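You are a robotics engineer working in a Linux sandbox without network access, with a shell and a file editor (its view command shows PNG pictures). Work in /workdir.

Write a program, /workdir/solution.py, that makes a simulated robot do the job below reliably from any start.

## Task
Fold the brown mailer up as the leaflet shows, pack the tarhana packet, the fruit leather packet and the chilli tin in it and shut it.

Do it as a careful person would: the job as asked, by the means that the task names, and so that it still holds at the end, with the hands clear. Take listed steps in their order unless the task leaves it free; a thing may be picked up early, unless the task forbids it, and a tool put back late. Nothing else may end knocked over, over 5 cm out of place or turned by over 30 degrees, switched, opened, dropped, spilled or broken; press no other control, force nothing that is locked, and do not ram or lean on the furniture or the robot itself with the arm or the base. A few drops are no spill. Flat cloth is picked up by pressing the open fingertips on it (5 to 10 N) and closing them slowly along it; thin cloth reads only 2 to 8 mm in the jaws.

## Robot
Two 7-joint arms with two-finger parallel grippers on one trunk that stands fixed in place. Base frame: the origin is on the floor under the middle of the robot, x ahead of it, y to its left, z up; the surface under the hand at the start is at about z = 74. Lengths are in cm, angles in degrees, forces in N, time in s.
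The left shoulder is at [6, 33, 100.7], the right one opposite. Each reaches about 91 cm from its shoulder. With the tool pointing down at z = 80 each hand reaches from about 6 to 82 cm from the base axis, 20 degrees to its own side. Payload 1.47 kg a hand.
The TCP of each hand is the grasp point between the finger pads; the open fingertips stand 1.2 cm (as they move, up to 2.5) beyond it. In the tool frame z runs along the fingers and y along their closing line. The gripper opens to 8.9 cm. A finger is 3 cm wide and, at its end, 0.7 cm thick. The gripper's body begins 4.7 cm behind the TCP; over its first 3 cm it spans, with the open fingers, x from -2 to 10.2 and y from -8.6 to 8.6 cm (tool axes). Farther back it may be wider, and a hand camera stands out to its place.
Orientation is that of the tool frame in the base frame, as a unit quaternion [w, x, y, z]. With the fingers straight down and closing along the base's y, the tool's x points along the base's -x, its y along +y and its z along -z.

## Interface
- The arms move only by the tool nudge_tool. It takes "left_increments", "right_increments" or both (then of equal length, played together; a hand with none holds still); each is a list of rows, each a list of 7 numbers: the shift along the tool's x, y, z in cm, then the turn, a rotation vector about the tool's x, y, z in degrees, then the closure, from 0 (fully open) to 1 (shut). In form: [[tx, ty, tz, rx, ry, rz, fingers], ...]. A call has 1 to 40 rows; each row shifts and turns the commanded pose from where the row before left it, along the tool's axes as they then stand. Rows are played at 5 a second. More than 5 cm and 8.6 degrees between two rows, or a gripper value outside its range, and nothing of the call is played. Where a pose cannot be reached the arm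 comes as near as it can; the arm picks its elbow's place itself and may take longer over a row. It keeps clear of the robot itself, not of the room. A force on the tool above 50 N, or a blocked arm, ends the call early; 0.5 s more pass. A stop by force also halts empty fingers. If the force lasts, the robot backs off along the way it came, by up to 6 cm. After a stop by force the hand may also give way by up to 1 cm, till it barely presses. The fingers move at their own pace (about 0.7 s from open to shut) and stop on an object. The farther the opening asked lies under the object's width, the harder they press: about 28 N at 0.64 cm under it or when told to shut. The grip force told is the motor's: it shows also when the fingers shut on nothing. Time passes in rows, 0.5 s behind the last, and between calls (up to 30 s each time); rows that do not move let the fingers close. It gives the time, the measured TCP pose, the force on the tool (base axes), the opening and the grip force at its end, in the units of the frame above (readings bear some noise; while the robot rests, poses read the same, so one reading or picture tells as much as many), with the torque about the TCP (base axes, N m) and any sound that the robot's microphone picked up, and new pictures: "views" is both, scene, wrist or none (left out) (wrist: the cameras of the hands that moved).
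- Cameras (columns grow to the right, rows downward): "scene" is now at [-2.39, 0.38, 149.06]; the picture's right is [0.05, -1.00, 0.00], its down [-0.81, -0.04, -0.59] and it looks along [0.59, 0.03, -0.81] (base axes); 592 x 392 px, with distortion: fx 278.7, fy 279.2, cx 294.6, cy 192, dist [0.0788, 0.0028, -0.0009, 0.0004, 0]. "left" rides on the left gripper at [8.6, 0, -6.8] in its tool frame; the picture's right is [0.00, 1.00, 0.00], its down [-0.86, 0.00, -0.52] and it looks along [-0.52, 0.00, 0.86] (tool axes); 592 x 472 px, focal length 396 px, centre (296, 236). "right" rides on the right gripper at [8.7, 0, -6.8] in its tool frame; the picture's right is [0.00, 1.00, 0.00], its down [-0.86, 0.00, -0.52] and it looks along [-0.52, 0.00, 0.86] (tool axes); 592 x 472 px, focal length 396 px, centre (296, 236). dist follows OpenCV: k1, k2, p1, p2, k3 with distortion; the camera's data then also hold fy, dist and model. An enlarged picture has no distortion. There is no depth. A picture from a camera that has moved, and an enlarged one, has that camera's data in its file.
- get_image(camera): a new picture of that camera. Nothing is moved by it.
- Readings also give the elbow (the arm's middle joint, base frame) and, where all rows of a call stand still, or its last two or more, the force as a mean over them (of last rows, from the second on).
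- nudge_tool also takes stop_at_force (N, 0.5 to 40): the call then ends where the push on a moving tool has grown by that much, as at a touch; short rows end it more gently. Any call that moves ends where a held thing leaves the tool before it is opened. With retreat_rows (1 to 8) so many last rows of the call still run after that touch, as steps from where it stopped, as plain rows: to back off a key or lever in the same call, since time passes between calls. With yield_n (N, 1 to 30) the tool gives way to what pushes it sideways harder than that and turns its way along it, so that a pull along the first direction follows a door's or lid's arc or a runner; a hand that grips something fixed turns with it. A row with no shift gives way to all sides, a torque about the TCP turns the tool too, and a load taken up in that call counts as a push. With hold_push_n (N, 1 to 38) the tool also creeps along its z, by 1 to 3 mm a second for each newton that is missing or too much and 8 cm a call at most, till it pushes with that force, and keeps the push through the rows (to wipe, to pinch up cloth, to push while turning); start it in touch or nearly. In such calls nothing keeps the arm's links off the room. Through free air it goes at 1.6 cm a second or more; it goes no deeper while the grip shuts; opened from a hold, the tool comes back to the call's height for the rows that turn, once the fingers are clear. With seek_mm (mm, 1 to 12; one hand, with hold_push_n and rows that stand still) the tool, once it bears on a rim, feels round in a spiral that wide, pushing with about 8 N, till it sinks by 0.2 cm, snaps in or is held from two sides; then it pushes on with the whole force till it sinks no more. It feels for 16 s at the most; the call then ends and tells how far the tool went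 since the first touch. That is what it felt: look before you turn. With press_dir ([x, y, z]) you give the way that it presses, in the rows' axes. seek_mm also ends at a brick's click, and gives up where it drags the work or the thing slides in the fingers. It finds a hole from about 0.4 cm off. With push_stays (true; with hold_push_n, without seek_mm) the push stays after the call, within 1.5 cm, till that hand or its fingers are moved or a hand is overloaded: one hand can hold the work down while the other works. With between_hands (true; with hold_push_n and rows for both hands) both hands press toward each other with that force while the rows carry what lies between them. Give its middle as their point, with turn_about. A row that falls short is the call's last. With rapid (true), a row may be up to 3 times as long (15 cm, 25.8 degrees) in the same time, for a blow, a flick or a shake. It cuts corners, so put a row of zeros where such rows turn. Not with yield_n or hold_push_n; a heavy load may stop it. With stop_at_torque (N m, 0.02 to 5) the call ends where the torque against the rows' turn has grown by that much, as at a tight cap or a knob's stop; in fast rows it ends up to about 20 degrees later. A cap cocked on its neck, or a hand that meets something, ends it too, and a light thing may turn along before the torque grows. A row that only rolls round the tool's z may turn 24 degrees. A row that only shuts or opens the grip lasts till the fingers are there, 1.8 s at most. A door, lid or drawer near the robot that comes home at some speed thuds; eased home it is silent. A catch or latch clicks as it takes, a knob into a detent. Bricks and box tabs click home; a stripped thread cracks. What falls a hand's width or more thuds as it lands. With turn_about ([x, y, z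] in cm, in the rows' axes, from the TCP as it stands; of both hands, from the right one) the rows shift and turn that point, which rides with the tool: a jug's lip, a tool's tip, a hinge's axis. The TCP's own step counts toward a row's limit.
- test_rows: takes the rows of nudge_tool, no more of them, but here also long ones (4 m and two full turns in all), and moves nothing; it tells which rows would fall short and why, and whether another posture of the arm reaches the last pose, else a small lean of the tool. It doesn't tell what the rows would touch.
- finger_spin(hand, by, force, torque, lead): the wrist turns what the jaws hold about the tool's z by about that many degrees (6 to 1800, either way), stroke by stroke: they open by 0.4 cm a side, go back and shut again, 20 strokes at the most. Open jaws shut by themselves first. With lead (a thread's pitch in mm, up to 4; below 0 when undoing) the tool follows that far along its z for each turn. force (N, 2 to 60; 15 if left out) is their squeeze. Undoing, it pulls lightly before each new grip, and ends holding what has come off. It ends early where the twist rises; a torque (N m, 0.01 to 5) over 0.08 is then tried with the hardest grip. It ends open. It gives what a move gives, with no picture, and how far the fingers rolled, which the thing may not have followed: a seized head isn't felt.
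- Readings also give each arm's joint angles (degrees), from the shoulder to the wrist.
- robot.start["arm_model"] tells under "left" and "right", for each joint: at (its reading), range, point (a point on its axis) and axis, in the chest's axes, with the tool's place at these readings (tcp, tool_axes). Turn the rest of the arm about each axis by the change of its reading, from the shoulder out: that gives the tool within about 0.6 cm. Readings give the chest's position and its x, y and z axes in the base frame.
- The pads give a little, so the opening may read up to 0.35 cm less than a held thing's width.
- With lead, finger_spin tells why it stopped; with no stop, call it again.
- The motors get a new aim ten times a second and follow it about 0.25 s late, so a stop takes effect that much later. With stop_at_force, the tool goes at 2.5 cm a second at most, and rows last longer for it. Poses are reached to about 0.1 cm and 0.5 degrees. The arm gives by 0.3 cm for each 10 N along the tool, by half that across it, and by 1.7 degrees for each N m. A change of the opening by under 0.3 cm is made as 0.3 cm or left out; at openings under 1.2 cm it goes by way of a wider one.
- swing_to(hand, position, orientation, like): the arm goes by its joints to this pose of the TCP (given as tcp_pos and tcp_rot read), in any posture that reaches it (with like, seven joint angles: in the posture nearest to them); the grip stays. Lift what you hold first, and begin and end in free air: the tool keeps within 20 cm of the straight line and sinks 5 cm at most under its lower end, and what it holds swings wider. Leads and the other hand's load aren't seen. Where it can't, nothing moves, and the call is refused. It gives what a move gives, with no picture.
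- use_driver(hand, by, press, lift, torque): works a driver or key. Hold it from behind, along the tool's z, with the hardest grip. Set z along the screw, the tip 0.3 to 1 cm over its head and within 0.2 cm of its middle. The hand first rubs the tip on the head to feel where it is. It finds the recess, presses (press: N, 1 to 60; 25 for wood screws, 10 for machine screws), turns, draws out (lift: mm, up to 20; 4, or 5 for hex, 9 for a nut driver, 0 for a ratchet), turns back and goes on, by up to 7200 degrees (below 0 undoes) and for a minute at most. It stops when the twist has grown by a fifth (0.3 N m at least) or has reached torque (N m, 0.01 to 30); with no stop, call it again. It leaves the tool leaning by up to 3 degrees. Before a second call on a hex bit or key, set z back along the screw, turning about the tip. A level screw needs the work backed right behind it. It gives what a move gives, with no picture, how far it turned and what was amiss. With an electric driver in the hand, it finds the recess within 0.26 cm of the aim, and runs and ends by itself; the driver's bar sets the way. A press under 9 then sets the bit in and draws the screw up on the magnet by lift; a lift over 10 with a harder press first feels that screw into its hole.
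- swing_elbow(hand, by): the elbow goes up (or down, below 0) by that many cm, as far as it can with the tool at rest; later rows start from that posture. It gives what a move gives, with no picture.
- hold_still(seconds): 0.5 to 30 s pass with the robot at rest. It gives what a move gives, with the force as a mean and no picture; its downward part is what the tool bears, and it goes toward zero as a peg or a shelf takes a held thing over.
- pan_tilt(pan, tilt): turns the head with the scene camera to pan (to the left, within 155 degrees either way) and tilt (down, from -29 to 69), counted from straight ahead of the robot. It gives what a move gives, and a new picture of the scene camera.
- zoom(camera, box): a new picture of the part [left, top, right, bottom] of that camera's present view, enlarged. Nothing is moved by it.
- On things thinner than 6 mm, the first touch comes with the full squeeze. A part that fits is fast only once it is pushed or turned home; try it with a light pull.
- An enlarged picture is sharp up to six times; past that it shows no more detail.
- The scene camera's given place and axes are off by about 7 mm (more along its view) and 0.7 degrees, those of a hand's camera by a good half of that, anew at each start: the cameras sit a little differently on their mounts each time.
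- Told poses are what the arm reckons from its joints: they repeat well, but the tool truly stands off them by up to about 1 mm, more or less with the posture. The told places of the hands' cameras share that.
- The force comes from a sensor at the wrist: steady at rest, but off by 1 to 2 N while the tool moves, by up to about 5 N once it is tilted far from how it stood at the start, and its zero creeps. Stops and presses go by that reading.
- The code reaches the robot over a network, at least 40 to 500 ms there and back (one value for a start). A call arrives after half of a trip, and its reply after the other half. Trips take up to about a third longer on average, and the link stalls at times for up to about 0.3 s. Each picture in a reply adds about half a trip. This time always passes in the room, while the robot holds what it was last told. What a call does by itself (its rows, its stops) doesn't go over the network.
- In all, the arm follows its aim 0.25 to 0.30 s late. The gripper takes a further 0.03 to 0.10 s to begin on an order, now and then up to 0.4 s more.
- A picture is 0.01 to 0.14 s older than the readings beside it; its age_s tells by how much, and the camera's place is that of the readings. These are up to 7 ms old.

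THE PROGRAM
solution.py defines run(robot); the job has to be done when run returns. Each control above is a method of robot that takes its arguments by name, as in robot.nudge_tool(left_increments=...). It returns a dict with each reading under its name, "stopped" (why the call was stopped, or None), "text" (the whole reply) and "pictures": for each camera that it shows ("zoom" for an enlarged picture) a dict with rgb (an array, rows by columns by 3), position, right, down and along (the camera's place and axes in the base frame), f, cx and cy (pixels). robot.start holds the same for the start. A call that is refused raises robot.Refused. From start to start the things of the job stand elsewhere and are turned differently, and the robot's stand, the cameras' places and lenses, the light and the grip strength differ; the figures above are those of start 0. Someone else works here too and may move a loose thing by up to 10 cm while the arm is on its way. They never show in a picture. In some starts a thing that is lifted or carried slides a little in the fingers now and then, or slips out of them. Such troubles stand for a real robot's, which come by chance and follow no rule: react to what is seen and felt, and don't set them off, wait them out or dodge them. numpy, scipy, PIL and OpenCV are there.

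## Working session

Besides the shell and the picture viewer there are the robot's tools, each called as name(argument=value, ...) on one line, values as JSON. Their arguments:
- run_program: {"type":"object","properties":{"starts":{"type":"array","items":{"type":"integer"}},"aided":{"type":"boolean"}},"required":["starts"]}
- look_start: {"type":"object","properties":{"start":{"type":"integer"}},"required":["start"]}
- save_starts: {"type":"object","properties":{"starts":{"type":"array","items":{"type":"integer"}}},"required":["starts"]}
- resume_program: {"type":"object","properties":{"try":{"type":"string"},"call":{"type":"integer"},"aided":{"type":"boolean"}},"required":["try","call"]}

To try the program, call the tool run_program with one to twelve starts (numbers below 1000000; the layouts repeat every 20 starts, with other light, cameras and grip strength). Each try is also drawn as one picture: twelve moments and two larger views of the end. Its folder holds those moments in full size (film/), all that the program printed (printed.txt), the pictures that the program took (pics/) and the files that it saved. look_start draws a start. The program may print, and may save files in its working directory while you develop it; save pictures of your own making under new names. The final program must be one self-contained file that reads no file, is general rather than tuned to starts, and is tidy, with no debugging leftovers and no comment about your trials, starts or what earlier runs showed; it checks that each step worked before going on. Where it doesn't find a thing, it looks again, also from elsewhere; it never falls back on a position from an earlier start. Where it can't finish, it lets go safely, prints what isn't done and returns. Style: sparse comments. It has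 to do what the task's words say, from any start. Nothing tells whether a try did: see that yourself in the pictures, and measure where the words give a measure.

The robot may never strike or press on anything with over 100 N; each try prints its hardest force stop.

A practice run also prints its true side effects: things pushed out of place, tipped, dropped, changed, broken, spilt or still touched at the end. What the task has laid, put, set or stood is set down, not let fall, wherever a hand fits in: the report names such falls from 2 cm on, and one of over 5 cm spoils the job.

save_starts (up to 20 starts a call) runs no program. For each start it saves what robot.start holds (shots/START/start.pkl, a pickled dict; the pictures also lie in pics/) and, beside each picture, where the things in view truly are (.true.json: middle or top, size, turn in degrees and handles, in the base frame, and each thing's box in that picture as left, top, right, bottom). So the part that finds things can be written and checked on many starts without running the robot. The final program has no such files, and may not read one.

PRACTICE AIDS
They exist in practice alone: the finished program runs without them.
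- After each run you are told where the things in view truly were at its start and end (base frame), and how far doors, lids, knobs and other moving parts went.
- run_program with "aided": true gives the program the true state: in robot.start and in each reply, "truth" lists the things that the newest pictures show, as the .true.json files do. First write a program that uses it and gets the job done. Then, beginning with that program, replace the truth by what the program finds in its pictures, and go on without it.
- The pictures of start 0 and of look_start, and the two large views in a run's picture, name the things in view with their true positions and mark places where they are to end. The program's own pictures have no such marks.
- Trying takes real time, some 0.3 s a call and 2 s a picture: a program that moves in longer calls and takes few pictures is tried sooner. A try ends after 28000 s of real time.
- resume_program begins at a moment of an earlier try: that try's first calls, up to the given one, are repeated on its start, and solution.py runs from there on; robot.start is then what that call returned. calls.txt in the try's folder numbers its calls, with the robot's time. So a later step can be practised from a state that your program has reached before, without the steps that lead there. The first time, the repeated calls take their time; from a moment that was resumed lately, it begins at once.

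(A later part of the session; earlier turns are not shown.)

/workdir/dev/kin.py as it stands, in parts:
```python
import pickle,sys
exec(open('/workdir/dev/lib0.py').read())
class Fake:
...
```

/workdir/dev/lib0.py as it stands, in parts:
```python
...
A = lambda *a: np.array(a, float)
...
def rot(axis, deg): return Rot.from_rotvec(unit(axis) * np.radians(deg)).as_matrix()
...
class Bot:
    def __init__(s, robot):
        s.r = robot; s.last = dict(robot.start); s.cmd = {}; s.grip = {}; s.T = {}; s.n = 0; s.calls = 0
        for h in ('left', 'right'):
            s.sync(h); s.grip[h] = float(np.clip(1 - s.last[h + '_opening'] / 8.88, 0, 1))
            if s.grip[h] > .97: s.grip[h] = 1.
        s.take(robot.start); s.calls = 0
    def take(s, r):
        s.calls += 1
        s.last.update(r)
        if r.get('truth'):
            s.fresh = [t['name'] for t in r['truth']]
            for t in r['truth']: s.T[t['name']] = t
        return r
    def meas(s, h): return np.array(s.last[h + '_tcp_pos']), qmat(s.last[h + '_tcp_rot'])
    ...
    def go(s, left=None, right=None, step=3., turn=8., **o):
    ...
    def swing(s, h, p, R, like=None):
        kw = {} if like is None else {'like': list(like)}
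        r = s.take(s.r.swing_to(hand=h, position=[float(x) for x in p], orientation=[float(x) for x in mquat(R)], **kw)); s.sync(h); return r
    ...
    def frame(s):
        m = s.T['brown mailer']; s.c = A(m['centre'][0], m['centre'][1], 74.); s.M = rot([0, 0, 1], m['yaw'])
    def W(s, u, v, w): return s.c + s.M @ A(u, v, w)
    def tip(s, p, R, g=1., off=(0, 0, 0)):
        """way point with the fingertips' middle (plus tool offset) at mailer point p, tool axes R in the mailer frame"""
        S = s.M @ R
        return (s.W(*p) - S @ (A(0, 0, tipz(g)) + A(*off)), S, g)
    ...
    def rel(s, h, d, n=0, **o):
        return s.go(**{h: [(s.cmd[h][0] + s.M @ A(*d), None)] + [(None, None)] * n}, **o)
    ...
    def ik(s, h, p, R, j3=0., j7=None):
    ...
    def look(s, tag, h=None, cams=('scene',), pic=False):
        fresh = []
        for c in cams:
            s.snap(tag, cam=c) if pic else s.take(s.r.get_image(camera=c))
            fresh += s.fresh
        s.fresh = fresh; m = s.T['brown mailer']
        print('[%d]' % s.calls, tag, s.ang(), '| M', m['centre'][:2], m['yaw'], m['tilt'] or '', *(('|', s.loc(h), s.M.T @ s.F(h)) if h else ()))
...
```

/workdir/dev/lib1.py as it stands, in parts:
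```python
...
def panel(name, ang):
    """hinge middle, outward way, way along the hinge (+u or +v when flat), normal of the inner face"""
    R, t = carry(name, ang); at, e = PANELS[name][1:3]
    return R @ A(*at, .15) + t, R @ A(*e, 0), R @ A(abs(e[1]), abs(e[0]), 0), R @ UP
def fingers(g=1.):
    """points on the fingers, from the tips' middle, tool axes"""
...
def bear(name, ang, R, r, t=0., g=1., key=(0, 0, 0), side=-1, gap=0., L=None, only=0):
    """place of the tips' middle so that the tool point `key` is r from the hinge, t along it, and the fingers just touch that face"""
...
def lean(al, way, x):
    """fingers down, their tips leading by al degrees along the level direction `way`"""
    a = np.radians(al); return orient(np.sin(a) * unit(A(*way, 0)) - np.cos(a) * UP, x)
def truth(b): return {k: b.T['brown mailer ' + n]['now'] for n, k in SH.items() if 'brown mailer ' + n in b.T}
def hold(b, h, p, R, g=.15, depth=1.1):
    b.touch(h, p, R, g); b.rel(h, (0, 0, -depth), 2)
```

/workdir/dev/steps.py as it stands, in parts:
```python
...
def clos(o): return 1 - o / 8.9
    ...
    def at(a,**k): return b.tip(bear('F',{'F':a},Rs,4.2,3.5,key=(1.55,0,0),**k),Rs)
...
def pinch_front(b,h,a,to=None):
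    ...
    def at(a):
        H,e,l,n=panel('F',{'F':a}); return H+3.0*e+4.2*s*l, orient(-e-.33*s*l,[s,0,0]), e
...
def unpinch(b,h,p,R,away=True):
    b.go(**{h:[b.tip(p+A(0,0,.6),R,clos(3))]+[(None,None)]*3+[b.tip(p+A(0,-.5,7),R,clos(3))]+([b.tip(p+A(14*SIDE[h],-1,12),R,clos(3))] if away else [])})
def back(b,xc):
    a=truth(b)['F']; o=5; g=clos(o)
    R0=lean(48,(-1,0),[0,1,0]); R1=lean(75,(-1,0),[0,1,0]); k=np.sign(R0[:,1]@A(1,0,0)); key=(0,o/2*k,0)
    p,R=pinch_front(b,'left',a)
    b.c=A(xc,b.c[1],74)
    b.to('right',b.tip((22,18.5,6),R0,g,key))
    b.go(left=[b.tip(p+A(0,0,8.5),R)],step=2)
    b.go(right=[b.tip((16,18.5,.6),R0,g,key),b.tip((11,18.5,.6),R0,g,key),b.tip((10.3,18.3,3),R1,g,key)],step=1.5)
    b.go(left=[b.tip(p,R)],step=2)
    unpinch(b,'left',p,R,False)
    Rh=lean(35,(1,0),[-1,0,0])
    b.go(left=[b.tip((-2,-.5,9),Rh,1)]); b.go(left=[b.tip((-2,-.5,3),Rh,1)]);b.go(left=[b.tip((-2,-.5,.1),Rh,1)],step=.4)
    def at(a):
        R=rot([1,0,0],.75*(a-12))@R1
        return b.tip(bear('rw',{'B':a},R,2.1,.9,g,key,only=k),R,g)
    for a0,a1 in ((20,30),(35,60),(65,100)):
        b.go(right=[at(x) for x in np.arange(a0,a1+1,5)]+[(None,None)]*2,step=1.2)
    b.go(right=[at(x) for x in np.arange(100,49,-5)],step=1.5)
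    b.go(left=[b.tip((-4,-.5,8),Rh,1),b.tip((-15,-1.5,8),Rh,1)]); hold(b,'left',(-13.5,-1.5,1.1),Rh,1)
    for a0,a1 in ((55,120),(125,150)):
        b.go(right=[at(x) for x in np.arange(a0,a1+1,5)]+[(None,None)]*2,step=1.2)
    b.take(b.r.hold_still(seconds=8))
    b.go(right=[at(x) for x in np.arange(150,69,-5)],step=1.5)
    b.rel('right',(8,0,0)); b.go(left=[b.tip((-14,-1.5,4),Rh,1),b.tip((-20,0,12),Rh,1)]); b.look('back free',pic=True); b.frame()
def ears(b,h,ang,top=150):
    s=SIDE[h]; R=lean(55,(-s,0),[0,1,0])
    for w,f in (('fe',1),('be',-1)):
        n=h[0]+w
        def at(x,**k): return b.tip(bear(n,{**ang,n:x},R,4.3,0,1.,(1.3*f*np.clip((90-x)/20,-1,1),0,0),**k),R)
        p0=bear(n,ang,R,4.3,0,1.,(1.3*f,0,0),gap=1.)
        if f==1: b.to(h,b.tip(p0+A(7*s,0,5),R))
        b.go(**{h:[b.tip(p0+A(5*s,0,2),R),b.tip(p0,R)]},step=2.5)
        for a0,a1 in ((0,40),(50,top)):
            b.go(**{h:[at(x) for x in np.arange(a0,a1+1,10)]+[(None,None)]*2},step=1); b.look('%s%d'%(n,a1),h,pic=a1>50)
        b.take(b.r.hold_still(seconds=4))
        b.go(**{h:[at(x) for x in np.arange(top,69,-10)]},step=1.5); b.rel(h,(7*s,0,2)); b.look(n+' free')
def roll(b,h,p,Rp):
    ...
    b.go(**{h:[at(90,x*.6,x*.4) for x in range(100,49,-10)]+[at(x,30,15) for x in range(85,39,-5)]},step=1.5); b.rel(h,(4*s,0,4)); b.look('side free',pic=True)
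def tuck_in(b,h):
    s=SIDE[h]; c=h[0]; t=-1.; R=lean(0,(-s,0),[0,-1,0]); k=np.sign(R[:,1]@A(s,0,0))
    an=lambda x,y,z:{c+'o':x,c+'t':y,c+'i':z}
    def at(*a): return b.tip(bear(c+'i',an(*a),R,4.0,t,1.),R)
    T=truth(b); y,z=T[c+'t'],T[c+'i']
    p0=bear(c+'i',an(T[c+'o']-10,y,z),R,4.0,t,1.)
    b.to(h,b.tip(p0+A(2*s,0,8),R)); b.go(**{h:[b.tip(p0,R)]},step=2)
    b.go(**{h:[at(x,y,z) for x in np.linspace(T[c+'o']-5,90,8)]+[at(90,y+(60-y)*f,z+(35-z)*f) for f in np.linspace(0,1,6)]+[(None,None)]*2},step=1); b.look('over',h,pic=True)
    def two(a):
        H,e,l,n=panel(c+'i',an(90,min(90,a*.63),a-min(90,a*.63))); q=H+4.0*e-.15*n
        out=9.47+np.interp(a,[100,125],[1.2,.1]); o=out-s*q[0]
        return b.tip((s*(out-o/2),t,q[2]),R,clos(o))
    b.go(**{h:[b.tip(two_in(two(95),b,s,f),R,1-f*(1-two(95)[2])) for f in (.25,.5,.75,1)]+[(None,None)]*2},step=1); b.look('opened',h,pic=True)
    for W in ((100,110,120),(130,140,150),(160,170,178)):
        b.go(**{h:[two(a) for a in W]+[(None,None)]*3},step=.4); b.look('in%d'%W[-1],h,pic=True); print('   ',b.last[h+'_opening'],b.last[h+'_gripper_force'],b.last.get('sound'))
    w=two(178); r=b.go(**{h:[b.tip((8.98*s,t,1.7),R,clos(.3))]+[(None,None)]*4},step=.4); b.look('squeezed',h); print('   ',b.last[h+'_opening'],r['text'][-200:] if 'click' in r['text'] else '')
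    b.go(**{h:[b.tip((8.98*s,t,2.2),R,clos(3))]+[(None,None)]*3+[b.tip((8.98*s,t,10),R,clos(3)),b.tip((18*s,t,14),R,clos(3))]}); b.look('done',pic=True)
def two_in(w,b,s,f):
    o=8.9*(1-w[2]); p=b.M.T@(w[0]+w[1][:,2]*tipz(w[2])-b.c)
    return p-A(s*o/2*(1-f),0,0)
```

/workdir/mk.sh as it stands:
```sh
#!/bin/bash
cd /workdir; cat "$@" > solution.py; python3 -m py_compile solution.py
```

View /workdir/v/a.png

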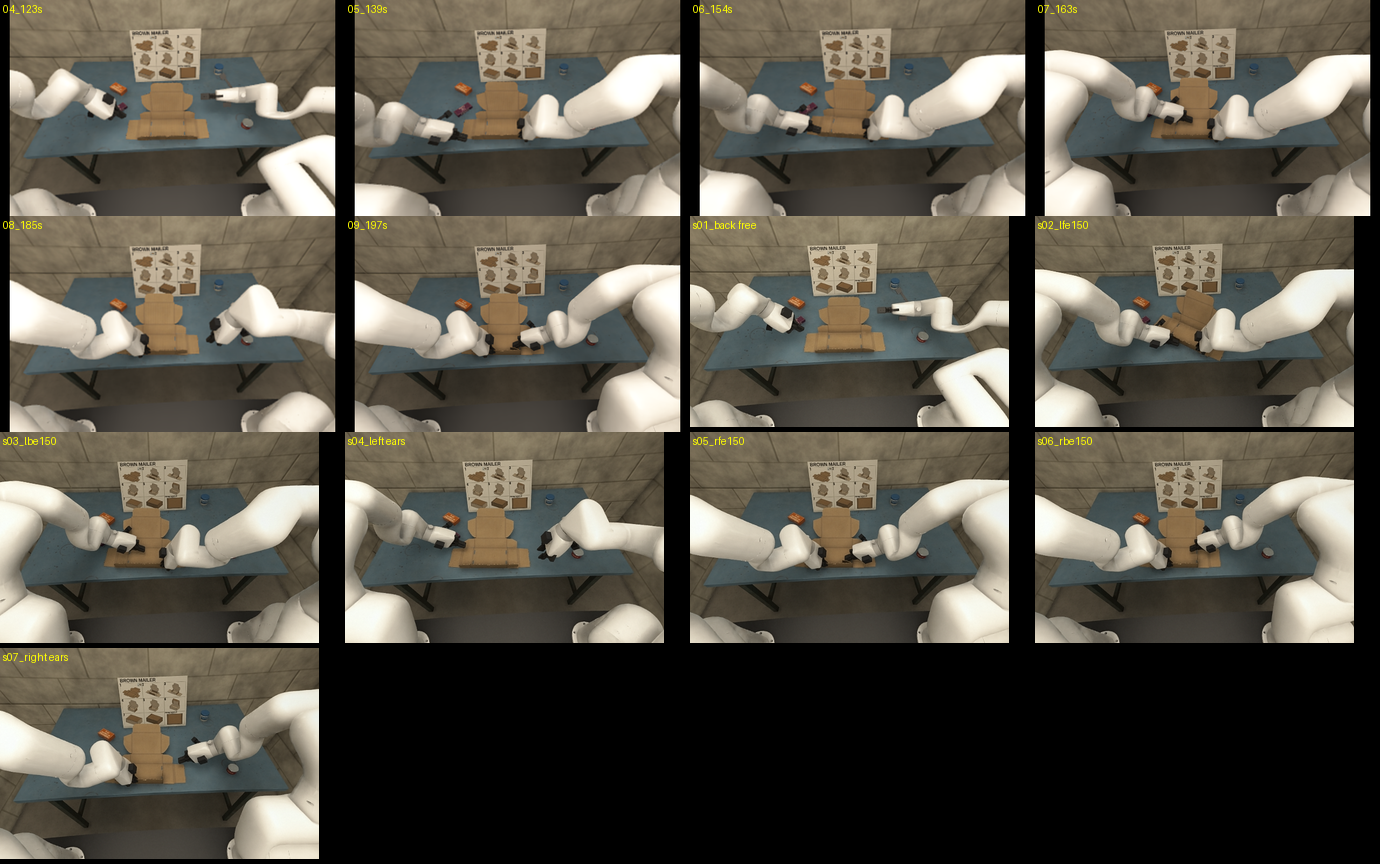

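```bash
cd /workdir
cat >> dev/lib1.py <<'EOF'
def stage(b, h, w, at=(24, -3, 26)):
    s = -1 if h == 'left' else 1
    P = b.W(at[0] * s, at[1], at[2]); p = b.cmd[h][0]
    b.go(**{h: [(A(p[0], p[1], max(p[2], P[2] - 6)) * .6 + P * .4, None, w[2]), (P, None, w[2])]}, step=4.5)
    q = b.ik(h, w[0], w[1]); q2 = b.ik(h, P, w[1], 0, q[6])
    b.swing(h, P, w[1], q2)
    b.go(**{h: [w]}, step=4)
    j = b.last[h + '_joint angles']
    if abs(j[6]) > 160 or j[3] > 165 or np.linalg.norm(b.meas(h)[0] - w[0]) > .5: print('stage', h, q, j, b.meas(h)[0] - w[0])
EOF
sed -i "s/b\.to(\([^,]*\),/stage(b,\1,/" dev/steps.py
sed -i "s/def ears(b,h,ang,top=150)/def ears(b,h,ang,top=140)/" dev/steps.py
cat > dev/e9.py <<'EOF'
def run(robot):
    b = Bot(robot); b.look('start'); b.frame()
    ang={'F':85,'B':76}
    p,R=pinch_front(b,'right',80,85); ears(b,'left',ang); unpinch(b,'right',p,R); b.look('left ears',pic=True); b.frame()
    p,R=pinch_front(b,'left',80,85); ears(b,'right',ang); b.look('right ears',pic=True)
    roll(b,'right',p,R)
EOF
./mk.sh dev/lib0.py dev/lib1.py dev/steps.py dev/e9.py
```

```text
(no output)
```

resume_program(try="023_start17", call=50, aided=true)

```text
start 17: the program ran to its end; ended at 257 s after 77 calls; force stops 0; side effects: pc box front is still touched; picture: runs/024_start17/film.png
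truly, at the start (base frame, cm): brown mailer middle [48.2, -0.2, 74.1], turned -83.0 degrees; tarhana packet middle [72.9, 29.4, 75.4], turned 54.0 degrees; brown mailer inside top [48.6, -0.2, 74.3], turned -83.0 degrees; fruit leather packet middle [57.0, 27.2, 75.0], turned -46.0 degrees; chilli tin middle [43.9, -41.4, 75.5], turned -164.0 degrees; brown mailer right front ear middle [41.0, -12.9, 74.1], turned to -0.0 degrees (shut 90.0, open 0.0); brown mailer right inner wall middle [50.5, -18.3, 74.1], turned to 0.0 degrees (shut 90.0, open 0.0); brown mailer right wall top middle [50.1, -15.3, 74.1], turned to 0.0 degrees (shut 90.0, open 0.0); brown mailer right outer wall middle [49.7, -12.2, 74.1], turned to 0.0 degrees (shut 90.0, open 0.0); brown mailer left inner wall middle [45.9, 17.9, 74.1], turned to 0.0 degrees (shut 90.0, open 0.0); brown mailer left wall top middle [46.3, 14.9, 74.1], turned to 0.0 degrees (shut 90.0, open 0.0); brown mailer left outer wall middle [46.7, 11.8, 74.1], turned to 0.0 degrees (shut 90.0, open 0.0); brown mailer left front ear middle [38.0, 10.3, 74.1], turned to -0.0 degrees (shut 90.0, open 0.0); brown mailer front wall middle [39.4, -1.3, 74.1], turned to 0.0 degrees (shut 90.0, open 0.0); brown mailer left back ear middle [55.5, 12.5, 74.1], turned to 0.0 degrees (shut 90.0, open 0.0); brown mailer right back ear middle [58.4, -10.7, 74.1], turned to 0.0 degrees (shut 90.0, open 0.0)
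truly, at the end (base frame, cm): brown mailer middle [43.5, -0.4, 74.2], turned -92.0 degrees; tarhana packet middle [72.9, 29.4, 75.4], turned 54.0 degrees; brown mailer inside top [43.9, -0.4, 74.3], turned -92.0 degrees; fruit leather packet middle [57.0, 27.2, 75.0], turned -46.0 degrees; chilli tin middle [43.9, -41.4, 75.5], turned -164.0 degrees; brown mailer front wall middle [37.1, -0.1, 76.9], turned to 84.8 degrees (shut 90.0, open 0.0); brown mailer left front ear middle [40.1, 9.2, 77.0], turned to 79.8 degrees (shut 90.0, open 0.0); brown mailer right inner wall middle [43.0, -13.2, 81.7], turned to 18.7 degrees (shut 90.0, open 0.0); brown mailer left outer wall middle [43.9, 11.7, 74.2], turned to 0.4 degrees (shut 90.0, open 0.0); brown mailer left back ear middle [48.2, 9.0, 77.4], turned to 79.5 degrees (shut 90.0, open 0.0); brown mailer right wall top middle [43.0, -13.3, 78.7], turned to 25.2 degrees (shut 90.0, open 0.0); brown mailer left wall top middle [44.1, 14.8, 74.2], turned to 0.7 degrees (shut 90.0, open 0.0); brown mailer back wall middle [50.4, -0.6, 76.8], turned to 73.6 degrees (shut 90.0, open 0.0); brown mailer right front ear middle [39.5, -9.5, 77.0], turned to 83.6 degrees (shut 90.0, open 0.0); brown mailer right lid wing middle [52.5, -10.9, 85.4], turned to 1.2 degrees (shut 90.0, open 0.0); brown mailer right outer wall middle [43.1, -11.5, 76.3], turned to 49.8 degrees (shut 90.0, open 0.0)
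truly, parts that move: brown mailer right front ear turns from 90 (shut) to 0 (open) degrees: -0 at the start, -1.2 to 144.4 on the way, 83.6 at the end; brown mailer right inner wall turns from 90 (shut) to 0 (open) degrees: 0 at the start, 0 to 40.8 on the way, 18.7 at the end; brown mailer right wall top turns from 90 (shut) to 0 (open) degrees: 0 at the start, 0 to 50 on the way, 25.2 at the end; brown mailer right outer wall turns from 90 (shut) to 0 (open) degrees: 0 at the start, 0 to 91.7 on the way, 49.8 at the end; brown mailer left inner wall turns from 90 (shut) to 0 (open) degrees: 0 at the start, 0 to 0 on the way, 0 at the end; brown mailer left wall top turns from 90 (shut) to 0 (open) degrees: 0 at the start, 0 to 0.7 on the way, 0.7 at the end; brown mailer left outer wall turns from 90 (shut) to 0 (open) degrees: 0 at the start, -0.1 to 1.4 on the way, 0.4 at the end; brown mailer left front ear turns from 90 (shut) to 0 (open) degrees: -0 at the start, -1.2 to 138.8 on the way, 79.8 at the end
[1] start  | M [43.6, -0.2] -92.0 
[13] lfe40 F=85 B=75 lfe=37 | M [43.7, -0.3] -92.0  | [-12.6   -5.4    3.18] [-0.36 -1.11 -0.4 ]
[15] lfe140 F=85 B=75 lfe=139 | M [43.5, -0.2] -92.0  | [-6.   -2.07  3.25] [-0.62  0.48  0.5 ]
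[19] lfe free F=85 B=75 lfe=80 | M [43.5, -0.3] -92.0 
[22] lbe40 F=86 B=81 lfe=80 lbe=32 | M [43.5, -0.3] -92.0 1 | [-12.73   5.87   3.45] [-1.14  1.06 -0.3 ]
[24] lbe140 F=85 B=76 lfe=80 lbe=140 | M [43.5, -0.3] -92.0  | [-5.95  2.6   3.68] [-0.9   0.07  0.  ]
[28] lbe free F=85 B=72 lfe=80 lbe=80 | M [43.4, -0.3] -92.0 
[30] left ears F=85? B=72? lfe=80 lbe=80 | M [43.4, -0.3] -92.0 
[42] rfe40 F=85 B=72 lfe=80 rfe=36 lbe=80 | M [43.7, -0.4] -92.0  | [12.55 -5.39  3.19] [ 1.03 -0.86  0.9 ]
[44] rfe140 F=85 B=72 lfe=80 rfe=144 lbe=80 | M [43.7, -0.4] -92.0  | [ 5.96 -2.04  3.23] [0.49 0.22 0.8 ]
[48] rfe free F=85 B=72 lfe=80 rfe=84 lbe=80 | M [43.7, -0.4] -92.0 
[51] rbe40 F=86 B=83 lfe=80 rfe=84 lbe=80 rbe=36 | M [43.6, -0.4] -92.0 2 | [12.62  5.94  3.39] [0.97 0.93 0.2 ]
[53] rbe140 F=85 B=77 lfe=80 rfe=84 lbe=80? rbe=139 | M [43.7, -0.3] -92.0  | [5.87 2.62 3.64] [ 0.81 -0.27  1.3 ]
[57] rbe free F=85 B=73 lfe=80 rfe=84 lbe=80 rbe=79 | M [43.6, -0.4] -92.0 
[58] right ears F=85 B=73 lfe=80 rfe=84 lbe=80 rbe=79 | M [43.6, -0.4] -92.0 
[64] inserted F=70 B=73 lfe=80 rfe=84 lbe=80 rbe=79 | M [43.2, -0.3] -92.0 15 | [17.78 -2.35  2.09] [0.69 0.22 1.  ]
[66] lowered F=85 B=73 lfe=80 rfe=84 lbe=80 rbe=79 ro=7 rt=3 ri=3 | M [43.5, -0.4] -92.0  | [17.83 -2.34  2.09] [0.99 0.23 0.8 ]
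[68] side45 F=85 B=73 lfe=80 rfe=84 lbe=80 rbe=79 ro=38 rt=8 ri=7 | M [43.5, -0.4] -92.0  | [15.01 -2.31  8.68] [ 1.18  0.54 -0.4 ]
[70] side90 F=85 B=73 lfe=80 rfe=89 lbe=80 rbe=87 ro=84 rt=7 ri=6 | M [43.5, -0.4] -92.0  | [ 7.95 -2.33 11.79] [ 1.31 -0.15  0.8 ]
[72] side140 F=85 B=73? lfe=80 rfe=92 lbe=80 rbe=94 ro=91 rt=32 ri=14 | M [43.5, -0.3] -92.0  | [ 4.74 -2.3  10.49] [ 1.71 -0.14  3.1 ]
[74] side200 F=85 B=74 lfe=80 rfe=108 lbe=80 rbe=101 ro=92 rt=50 ri=41 | M [43.5, -0.3] -92.0  | [ 3.19 -2.2   7.69] [2.79 0.4  5.3 ]
[77] side free F=85 B=74 lfe=80 rfe=84 lbe=80 rbe=79 ro=50 rt=25 ri=19 | M [43.5, -0.4] -92.0
```

```bash
cd /workdir && python3 - <<'EOF'
from PIL import Image
import glob
fs=sorted(glob.glob('runs/024_start17/s*.png'))[-8:]
W=Image.new('RGB',(4*340,2*280))
for k,f in enumerate(fs):
    W.paste(Image.open(f).crop((215,130,385,270)).resize((340,280),Image.LANCZOS),(k%4*340,k//4*280))
W.save('v/a.png'); print([f[-14:] for f in fs])
EOF
```

```text
['s05_rbe140.png', 'right ears.png', '7_inserted.png', 's08_side45.png', 's09_side90.png', '10_side140.png', '11_side200.png', '_side free.png']
```

View /workdir/v/a.png

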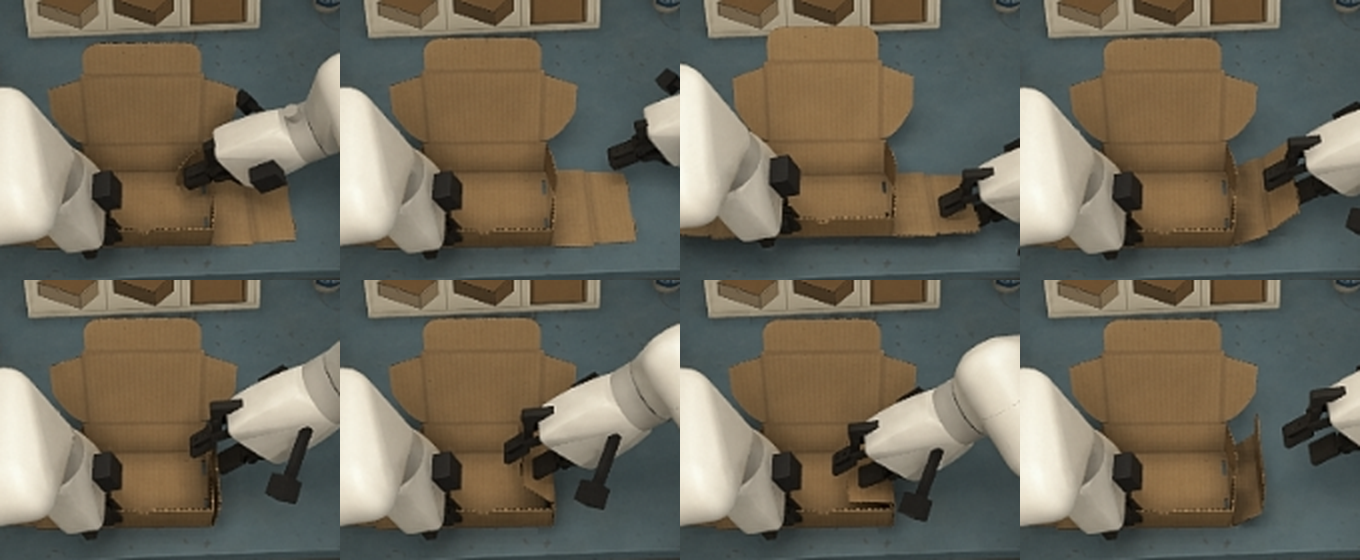

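```bash
cd /workdir && sed -i 's/if s.grip\[h\] > .97: s.grip/if s.grip[h] > .9: s.grip/' dev/lib0.py && cat > crop.py <<'EOF'
import sys,glob,os
from PIL import Image, ImageDraw
d=sorted(glob.glob('/workdir/runs/*'),key=lambda p:(int(os.path.basename(p).split('_')[0]),p))[-1] if sys.argv[1]=='last' else glob.glob('/workdir/runs/'+sys.argv[1]+'*')[0]
fs=sorted(glob.glob(d+'/s[0-9]*.png')); a=sys.argv[2] if len(sys.argv)>2 else ':'
fs=eval('fs['+a+']'); box=eval(sys.argv[3]) if len(sys.argv)>3 else (215,130,385,270)
n=min(4,len(fs)); W=Image.new('RGB',(n*340,(len(fs)+3)//4*280))
for k,f in enumerate(fs):
    i=Image.open(f); i=(i.crop(box) if i.size==(592,392) and '_z' not in f else i).resize((340,280),Image.LANCZOS); ImageDraw.Draw(i).text((3,3),os.path.basename(f)[:-4],fill=(255,255,0))
    W.paste(i,(k%4*340,k//4*280))
W.save('/workdir/v/a.png')
EOF
cat > dev/e9.py <<'EOF'
def run(robot):
    b = Bot(robot); b.look('start'); b.frame()
    tuck_in(b,'right')
EOF
./mk.sh dev/lib0.py dev/lib1.py dev/steps.py dev/e9.py; tail -1 runs/024*/calls.txt
```

```text
127 256.5 s get_image
```

resume_program(try="024_start17", call=127, aided=true)

```text
start 17: the program ran to its end; ended at 299 s after 19 calls; force stops 0; side effects: pc box front is still touched; picture: runs/025_start17/film.png
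truly, at the start (base frame, cm): brown mailer middle [48.2, -0.2, 74.1], turned -83.0 degrees; tarhana packet middle [72.9, 29.4, 75.4], turned 54.0 degrees; brown mailer inside top [48.6, -0.2, 74.3], turned -83.0 degrees; fruit leather packet middle [57.0, 27.2, 75.0], turned -46.0 degrees; chilli tin middle [43.9, -41.4, 75.5], turned -164.0 degrees; brown mailer right front ear middle [41.0, -12.9, 74.1], turned to -0.0 degrees (shut 90.0, open 0.0); brown mailer right inner wall middle [50.5, -18.3, 74.1], turned to 0.0 degrees (shut 90.0, open 0.0); brown mailer right wall top middle [50.1, -15.3, 74.1], turned to 0.0 degrees (shut 90.0, open 0.0); brown mailer right outer wall middle [49.7, -12.2, 74.1], turned to 0.0 degrees (shut 90.0, open 0.0); brown mailer left inner wall middle [45.9, 17.9, 74.1], turned to 0.0 degrees (shut 90.0, open 0.0); brown mailer left wall top middle [46.3, 14.9, 74.1], turned to 0.0 degrees (shut 90.0, open 0.0); brown mailer left outer wall middle [46.7, 11.8, 74.1], turned to 0.0 degrees (shut 90.0, open 0.0); brown mailer left front ear middle [38.0, 10.3, 74.1], turned to -0.0 degrees (shut 90.0, open 0.0); brown mailer front wall middle [39.4, -1.3, 74.1], turned to 0.0 degrees (shut 90.0, open 0.0); brown mailer left back ear middle [55.5, 12.5, 74.1], turned to 0.0 degrees (shut 90.0, open 0.0); brown mailer right back ear middle [58.4, -10.7, 74.1], turned to 0.0 degrees (shut 90.0, open 0.0)
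truly, at the end (base frame, cm): brown mailer middle [43.5, -0.3, 74.2], turned -92.0 degrees; tarhana packet middle [72.9, 29.4, 75.4], turned 54.0 degrees; brown mailer inside top [43.9, -0.3, 74.3], turned -92.0 degrees; fruit leather packet middle [57.0, 27.2, 75.0], turned -46.0 degrees; chilli tin middle [43.9, -41.4, 75.5], turned -164.0 degrees; brown mailer front wall middle [37.1, -0.1, 76.9], turned to 84.9 degrees (shut 90.0, open 0.0); brown mailer left front ear middle [40.1, 9.2, 77.0], turned to 81.0 degrees (shut 90.0, open 0.0); brown mailer right inner wall middle [43.1, -12.5, 81.6], turned to 26.2 degrees (shut 90.0, open 0.0); brown mailer left outer wall middle [43.9, 11.8, 74.2], turned to 0.5 degrees (shut 90.0, open 0.0); brown mailer left back ear middle [47.9, 9.0, 77.3], turned to 79.3 degrees (shut 90.0, open 0.0); brown mailer right wall top middle [43.0, -13.3, 78.7], turned to 31.9 degrees (shut 90.0, open 0.0); brown mailer left wall top middle [44.0, 14.9, 74.2], turned to 0.6 degrees (shut 90.0, open 0.0); brown mailer right lid wing middle [51.8, -10.8, 85.5], turned to 1.2 degrees (shut 90.0, open 0.0); brown mailer back wall middle [50.2, -0.5, 76.8], turned to 76.9 degrees (shut 90.0, open 0.0); brown mailer right front ear middle [39.5, -9.5, 77.0], turned to 82.5 degrees (shut 90.0, open 0.0); brown mailer left inner wall middle [44.1, 17.9, 74.3], turned to 0.0 degrees (shut 90.0, open 0.0)
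truly, parts that move: brown mailer right front ear turns from 90 (shut) to 0 (open) degrees: -0 at the start, -1.2 to 141.8 on the way, 82.5 at the end; brown mailer right inner wall turns from 90 (shut) to 0 (open) degrees: 0 at the start, 0 to 55 on the way, 26.2 at the end; brown mailer right wall top turns from 90 (shut) to 0 (open) degrees: 0 at the start, 0 to 62.7 on the way, 31.9 at the end; brown mailer right outer wall turns from 90 (shut) to 0 (open) degrees: 0 at the start, 0 to 91.6 on the way, 42.6 at the end; brown mailer left inner wall turns from 90 (shut) to 0 (open) degrees: 0 at the start, 0 to 0 on the way, 0 at the end; brown mailer left wall top turns from 90 (shut) to 0 (open) degrees: 0 at the start, 0 to 0.7 on the way, 0.6 at the end; brown mailer left outer wall turns from 90 (shut) to 0 (open) degrees: 0 at the start, 0 to 0.5 on the way, 0.5 at the end; brown mailer left front ear turns from 90 (shut) to 0 (open) degrees: -0 at the start, -1.2 to 140.6 on the way, 81 at the end
[1] start F=85 B=72 lfe=81 rfe=83 lbe=79 ro=49 rt=24 ri=18 | M [43.5, -0.3] -92.0 
[7] over F=85 B=73 lfe=81 rfe=90 lbe=79 rbe=96 ro=90 rt=48 ri=46 | M [43.4, -0.3] -92.0  | [ 4.59 -0.99  6.  ] [0.57 0.92 3.9 ]
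[9] opened F=85 B=73 lfe=81 rfe=83 lbe=79 rbe=78 ro=49 rt=57 ri=50 | M [43.4, -0.3] -92.0  | [ 7.66 -1.    5.96] [0.89 0.23 3.4 ]
[11] in120 F=85 B=78 lfe=81 rfe=86 lbe=79 rbe=123 ro=70 rt=62 ri=48 | M [43.4, -0.3] -92.0  | [ 7.26 -0.92  4.29] [-0.51  0.18  6.7 ]
    4.96 4.1 None
[13] in150 F=85 B=77 lfe=81 rfe=84 lbe=79 rbe=97 ro=54 rt=62 ri=52 | M [43.4, -0.3] -92.0  | [ 7.87 -0.86  2.67] [-0.66  1.58  6.2 ]
    3.64 4.1 None
[15] in178 F=85 B=78 lfe=81 rfe=82 lbe=79 rbe=82 ro=44 rt=63 ri=53 | M [43.4, -0.3] -92.0  | [ 8.58 -0.81  2.37] [-1.19 -3.14 14.5 ]
    3.0 13.2 None
[17] squeezed F=85 B=80 lfe=81 rfe=82 lbe=79 rbe=83 ro=43 rt=63 ri=55 | M [43.4, -0.3] -92.0  | [ 8.65 -0.81  2.27] [-0.74 -1.73 12.4 ]
    3.0 
[19] done F=85 B=77 lfe=81 rfe=82 lbe=79 rbe=83? ro=43? rt=32 ri=26 | M [43.5, -0.3] -92.0
```

```bash
cd /workdir && python3 crop.py 025 : '(240,160,360,260)'
```

```text
(no output)
```

View /workdir/v/a.png

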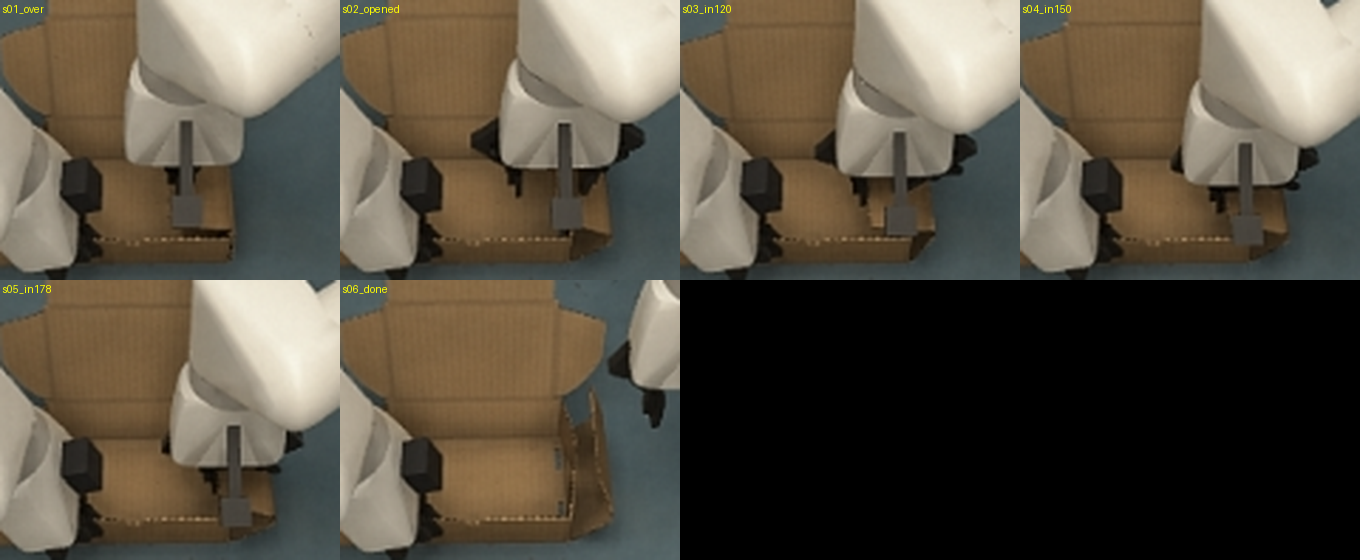

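```bash
cd /workdir && python3 - <<'EOF'
s=open('/workdir/dev/steps.py').read()
s=s[:s.index('def tuck_in')]+'''def tuck_in(b,h):
    s=SIDE[h]; c=h[0]; t=-.8; o=6.2; g=clos(o)
    Rl=lambda al: rot([0,0,1],-s*al*.8)@lean(al,(-s,0),[0,-1,0])
    R=Rl(12); k=np.sign(R[:,1]@A(s,0,0)); key=(0,-k*o/2,0)
    an=lambda x,y,z:{c+'o':x,c+'t':y,c+'i':z}
    def at(*a): return b.tip(bear(c+'i',an(*a),R,3.9,t,g,key,only=-k),R,g)
    T=truth(b); y,z=T[c+'t'],T[c+'i']
    p0=bear(c+'i',an(T[c+'o']-12,y,z),R,3.9,t,g,key,only=-k)
    stage(b,h,b.tip(p0+A(1*s,0,7),R,g)); b.go(**{h:[b.tip(p0,R,g)]},step=2)
    b.go(**{h:[at(x,y,z) for x in np.linspace(T[c+'o']-5,89,8)]+[at(89,y+(50-y)*f,z+(45-z)*f) for f in np.linspace(0,1,6)]+[(None,None)]*2},step=1); b.look('over',h,pic=True); print(b.last[h+'_joint angles'])
    def two(a):
        H,e,l,n=panel(c+'i',an(90,a/2,a/2)); q=H+3.9*e-.15*n+t*l
        al=np.interp(a,[100,140],[12,0]); R=Rl(al)
        out=9.47+np.interp(a,[95,120],[1.,.1]); o=(out-s*q[0])/np.cos(np.radians(al))
        return b.tip(q,R,clos(o),(0,-k*o/2,0))
    for W in ((100,110,120),(130,140,150),(160,170,178)):
        b.go(**{h:[two(a) for a in W]+[(None,None)]*3},step=.4); b.look('in%d'%W[-1],h,pic=True); print('   ',b.last[h+'_opening'],b.last[h+'_gripper_force'])
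    R=Rl(0); r=b.go(**{h:[b.tip((8.98*s,t,1.7),R,clos(.3))]+[(None,None)]*4},step=.4); b.look('squeezed',h); print('   ',b.last[h+'_opening'],b.last[h+'_gripper_force'])
    b.go(**{h:[b.tip((8.98*s,t,2.2),R,clos(3))]+[(None,None)]*3+[b.tip((8.98*s,t,10),R,clos(3)),b.tip((18*s,t,14),R,clos(3))]}); b.look('done',pic=True)
'''
open('/workdir/dev/steps.py','w').write(s)
s=open('/workdir/dev/lib0.py').read()
s=s.replace("        s.calls += 1\n","        s.calls += 1\n        for k_ in r:\n            if 'sound' in k_ and r[k_]: print('   SOUND', r[k_])\n")
open('/workdir/dev/lib0.py','w').write(s)
EOF
./mk.sh dev/lib0.py dev/lib1.py dev/steps.py dev/e9.py
```

```text
(no output)
```

resume_program(try="024_start17", call=127, aided=true)

```text
start 17: the program ran to its end; ended at 292 s after 17 calls; force stops 0; side effects: pc box front is still touched; picture: runs/026_start17/film.png
truly, at the start (base frame, cm): brown mailer middle [48.2, -0.2, 74.1], turned -83.0 degrees; tarhana packet middle [72.9, 29.4, 75.4], turned 54.0 degrees; brown mailer inside top [48.6, -0.2, 74.3], turned -83.0 degrees; fruit leather packet middle [57.0, 27.2, 75.0], turned -46.0 degrees; chilli tin middle [43.9, -41.4, 75.5], turned -164.0 degrees; brown mailer right front ear middle [41.0, -12.9, 74.1], turned to -0.0 degrees (shut 90.0, open 0.0); brown mailer right inner wall middle [50.5, -18.3, 74.1], turned to 0.0 degrees (shut 90.0, open 0.0); brown mailer right wall top middle [50.1, -15.3, 74.1], turned to 0.0 degrees (shut 90.0, open 0.0); brown mailer right outer wall middle [49.7, -12.2, 74.1], turned to 0.0 degrees (shut 90.0, open 0.0); brown mailer left inner wall middle [45.9, 17.9, 74.1], turned to 0.0 degrees (shut 90.0, open 0.0); brown mailer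 left wall top middle [46.3, 14.9, 74.1], turned to 0.0 degrees (shut 90.0, open 0.0); brown mailer left outer wall middle [46.7, 11.8, 74.1], turned to 0.0 degrees (shut 90.0, open 0.0); brown mailer left front ear middle [38.0, 10.3, 74.1], turned to -0.0 degrees (shut 90.0, open 0.0); brown mailer front wall middle [39.4, -1.3, 74.1], turned to 0.0 degrees (shut 90.0, open 0.0); brown mailer left back ear middle [55.5, 12.5, 74.1], turned to 0.0 degrees (shut 90.0, open 0.0); brown mailer right back ear middle [58.4, -10.7, 74.1], turned to 0.0 degrees (shut 90.0, open 0.0)
truly, at the end (base frame, cm): brown mailer middle [43.5, -0.3, 74.2], turned -92.0 degrees; tarhana packet middle [72.9, 29.4, 75.4], turned 54.0 degrees; brown mailer inside top [43.9, -0.3, 74.3], turned -92.0 degrees; fruit leather packet middle [57.0, 27.2, 75.0], turned -46.0 degrees; chilli tin middle [43.9, -41.4, 75.5], turned -164.0 degrees; brown mailer front wall middle [37.1, -0.1, 76.9], turned to 84.9 degrees (shut 90.0, open 0.0); brown mailer left front ear middle [40.1, 9.2, 77.0], turned to 81.0 degrees (shut 90.0, open 0.0); brown mailer left outer wall middle [43.9, 11.8, 74.2], turned to 0.5 degrees (shut 90.0, open 0.0); brown mailer right inner wall middle [43.1, -11.3, 80.9], turned to 62.8 degrees (shut 90.0, open 0.0); brown mailer right wall top middle [43.0, -13.2, 78.8], turned to 24.5 degrees (shut 90.0, open 0.0); brown mailer right lid wing middle [51.8, -10.8, 85.5], turned to 1.2 degrees (shut 90.0, open 0.0); brown mailer back wall middle [50.2, -0.6, 76.9], turned to 77.1 degrees (shut 90.0, open 0.0); brown mailer right front ear middle [39.5, -9.5, 77.0], turned to 82.8 degrees (shut 90.0, open 0.0); brown mailer right outer wall middle [43.1, -11.4, 76.3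], turned to 50.6 degrees (shut 90.0, open 0.0); brown mailer right back ear middle [47.3, -10.0, 77.3], turned to 78.5 degrees (shut 90.0, open 0.0); brown mailer lid middle [52.2, -0.6, 85.4], turned to -0.0 degrees (shut 90.0, open 0.0)
truly, parts that move: brown mailer right front ear turns from 90 (shut) to 0 (open) degrees: -0 at the start, -0 to 93.2 on the way, 82.8 at the end; brown mailer right inner wall turns from 90 (shut) to 0 (open) degrees: 0 at the start, 0 to 111.1 on the way, 62.8 at the end; brown mailer right wall top turns from 90 (shut) to 0 (open) degrees: 0 at the start, 0 to 49.1 on the way, 24.5 at the end; brown mailer right outer wall turns from 90 (shut) to 0 (open) degrees: 0 at the start, 0 to 90.6 on the way, 50.6 at the end; brown mailer left inner wall turns from 90 (shut) to 0 (open) degrees: 0 at the start, 0 to 0 on the way, 0 at the end; brown mailer left wall top turns from 90 (shut) to 0 (open) degrees: 0 at the start, 0 to 0.7 on the way, 0.6 at the end; brown mailer left outer wall turns from 90 (shut) to 0 (open) degrees: 0 at the start, 0 to 0.5 on the way, 0.5 at the end; brown mailer left front ear turns from 90 (shut) to 0 (open) degrees: -0 at the start, -0 to 81 on the way, 81 at the end
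[1] start F=85 B=72 lfe=81 rfe=83 lbe=79 ro=49 rt=24 ri=18 | M [43.5, -0.3] -92.0 
stage right [  13.27  -16.77    0.    147.74   15.48   44.98 -165.72] [13.4, -16.5, -0.1, 147.4, 15.0, 45.2, -165.2] [ 0.08 -0.01  0.  ]
[7] over F=85 B=73 lfe=81 rfe=89 lbe=79 rbe=94 ro=89 rt=49 ri=43 | M [43.4, -0.3] -92.0  | [ 7.97 -1.14  5.5 ] [0.69 0.42 3.6 ]
[22.8, 4.6, 9.5, 142.8, 18.2, 25.2, -152.1]
[9] in120 F=85 B=73 lfe=81 rfe=92 lbe=79 rbe=94 ro=90 rt=31 ri=86 | M [43.4, -0.3] -92.0  | [ 7.37 -0.76  4.27] [ 2.02 -0.53  7.4 ]
    4.37 2.0
[11] in150 F=85 B=74 lfe=81 rfe=93 lbe=79 rbe=92 ro=91 rt=24 ri=104 | M [43.5, -0.2] -92.0  | [ 7.65 -0.52  3.82] [ 2.6  -8.61 26.9 ]
    3.56 13.6
[13] in178 F=85 B=76 lfe=81 rfe=90 lbe=79 rbe=89 ro=89 rt=26 ri=110 | M [43.5, -0.3] -92.0  | [ 7.89 -0.52  3.44] [-6.09 -9.12 30.7 ]
    3.25 25.0
[15] squeezed F=85 B=77 lfe=81 rfe=90 lbe=79 rbe=89 ro=89 rt=31 ri=111 | M [43.5, -0.3] -92.0  | [ 8.03 -0.53  3.22] [-5.63 -7.7  27.4 ]
    3.0 24.5
[17] done F=85 B=77 lfe=81 rfe=83 lbe=79 rbe=89? ro=89? rt=24 ri=63 | M [43.5, -0.3] -92.0
```

```bash
cd /workdir
python3 - <<'EOF'
s=open('/workdir/dev/steps.py').read()
a=s.index("    b.go(right=[at(x) for x in np.arange(100,49,-5)]"); e=s.index("def ears")
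s=s[:a]+'''    b.go(right=[at(x) for x in np.arange(100,44,-5)],step=1.5); b.rel('right',(7,0,0))
    b.go(left=[b.tip((-4,-.5,8),Rh,1),b.tip((-15,-1.5,8),Rh,1)]); b.look('back up'); b.frame()
def overfold(b,tops):
    Rh=lean(35,(1,0),[-1,0,0]); R=lean(0,(0,1),[0,1,0]); key=(-1.4,0,0)
    def at(a,r):
        H,e,l,n=panel('B',{'B':a}); Q=(fingers()-A(*key))@R.T; Q=Q[r+Q@e<22.2]
        return b.tip(H+r*e-2.5*l-n*((Q@n).max()+.15),R,1,key)
    stage(b,'right',b.tip((4,25,25),R,1))
    hold(b,'left',(-13.5,-1.5,1.1),Rh,1)
    b.go(right=[b.tip((-2.5,25,15),R,1)])
    b.go(right=[at(a,np.interp(a,[45,90],[21,20.3])) for a in range(45,126,5)],step=2)
    b.go(right=[at(125,12),at(128,4.6)]+[at(a,4.6) for a in (132,136,140)],step=1.5); b.look('direct','right',('scene','right'),pic=True)
    for top in tops:
        b.go(right=[at(a,4.6) for a in np.arange(140,top+1,2)],step=.3); b.take(b.r.hold_still(seconds=6)); b.look('top%d'%top,'right',('scene','right'))
        b.go(right=[at(a,4.6) for a in np.arange(top,127,-4)]+[at(125,12),at(125,20.3)]+[at(a,20.3) for a in range(120,69,-5)],step=2); b.look('free',None,('scene','right'))
        if top!=tops[-1]: b.go(right=[at(a,20.3) for a in range(75,126,5)]+[at(125,12),at(128,4.6)]+[at(a,4.6) for a in (132,136,140)],step=2)
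    b.go(right=[b.tip((0,17,26),R,1),b.tip((20,10,26),R,1)])
    b.go(left=[b.tip((-14,-1.5,4),Rh,1),b.tip((-20,0,12),Rh,1)]); b.look('back free',pic=True); b.frame()
'''+s[e:]
open('/workdir/dev/steps.py','w').write(s)
EOF
cat > dev/e9.py <<'EOF'
def run(robot):
    b = Bot(robot); b.look('start'); b.frame()
    back(b,44); overfold(b,(148,156,164))
EOF
./mk.sh dev/lib0.py dev/lib1.py dev/steps.py dev/e9.py
```

```text
(no output)
```

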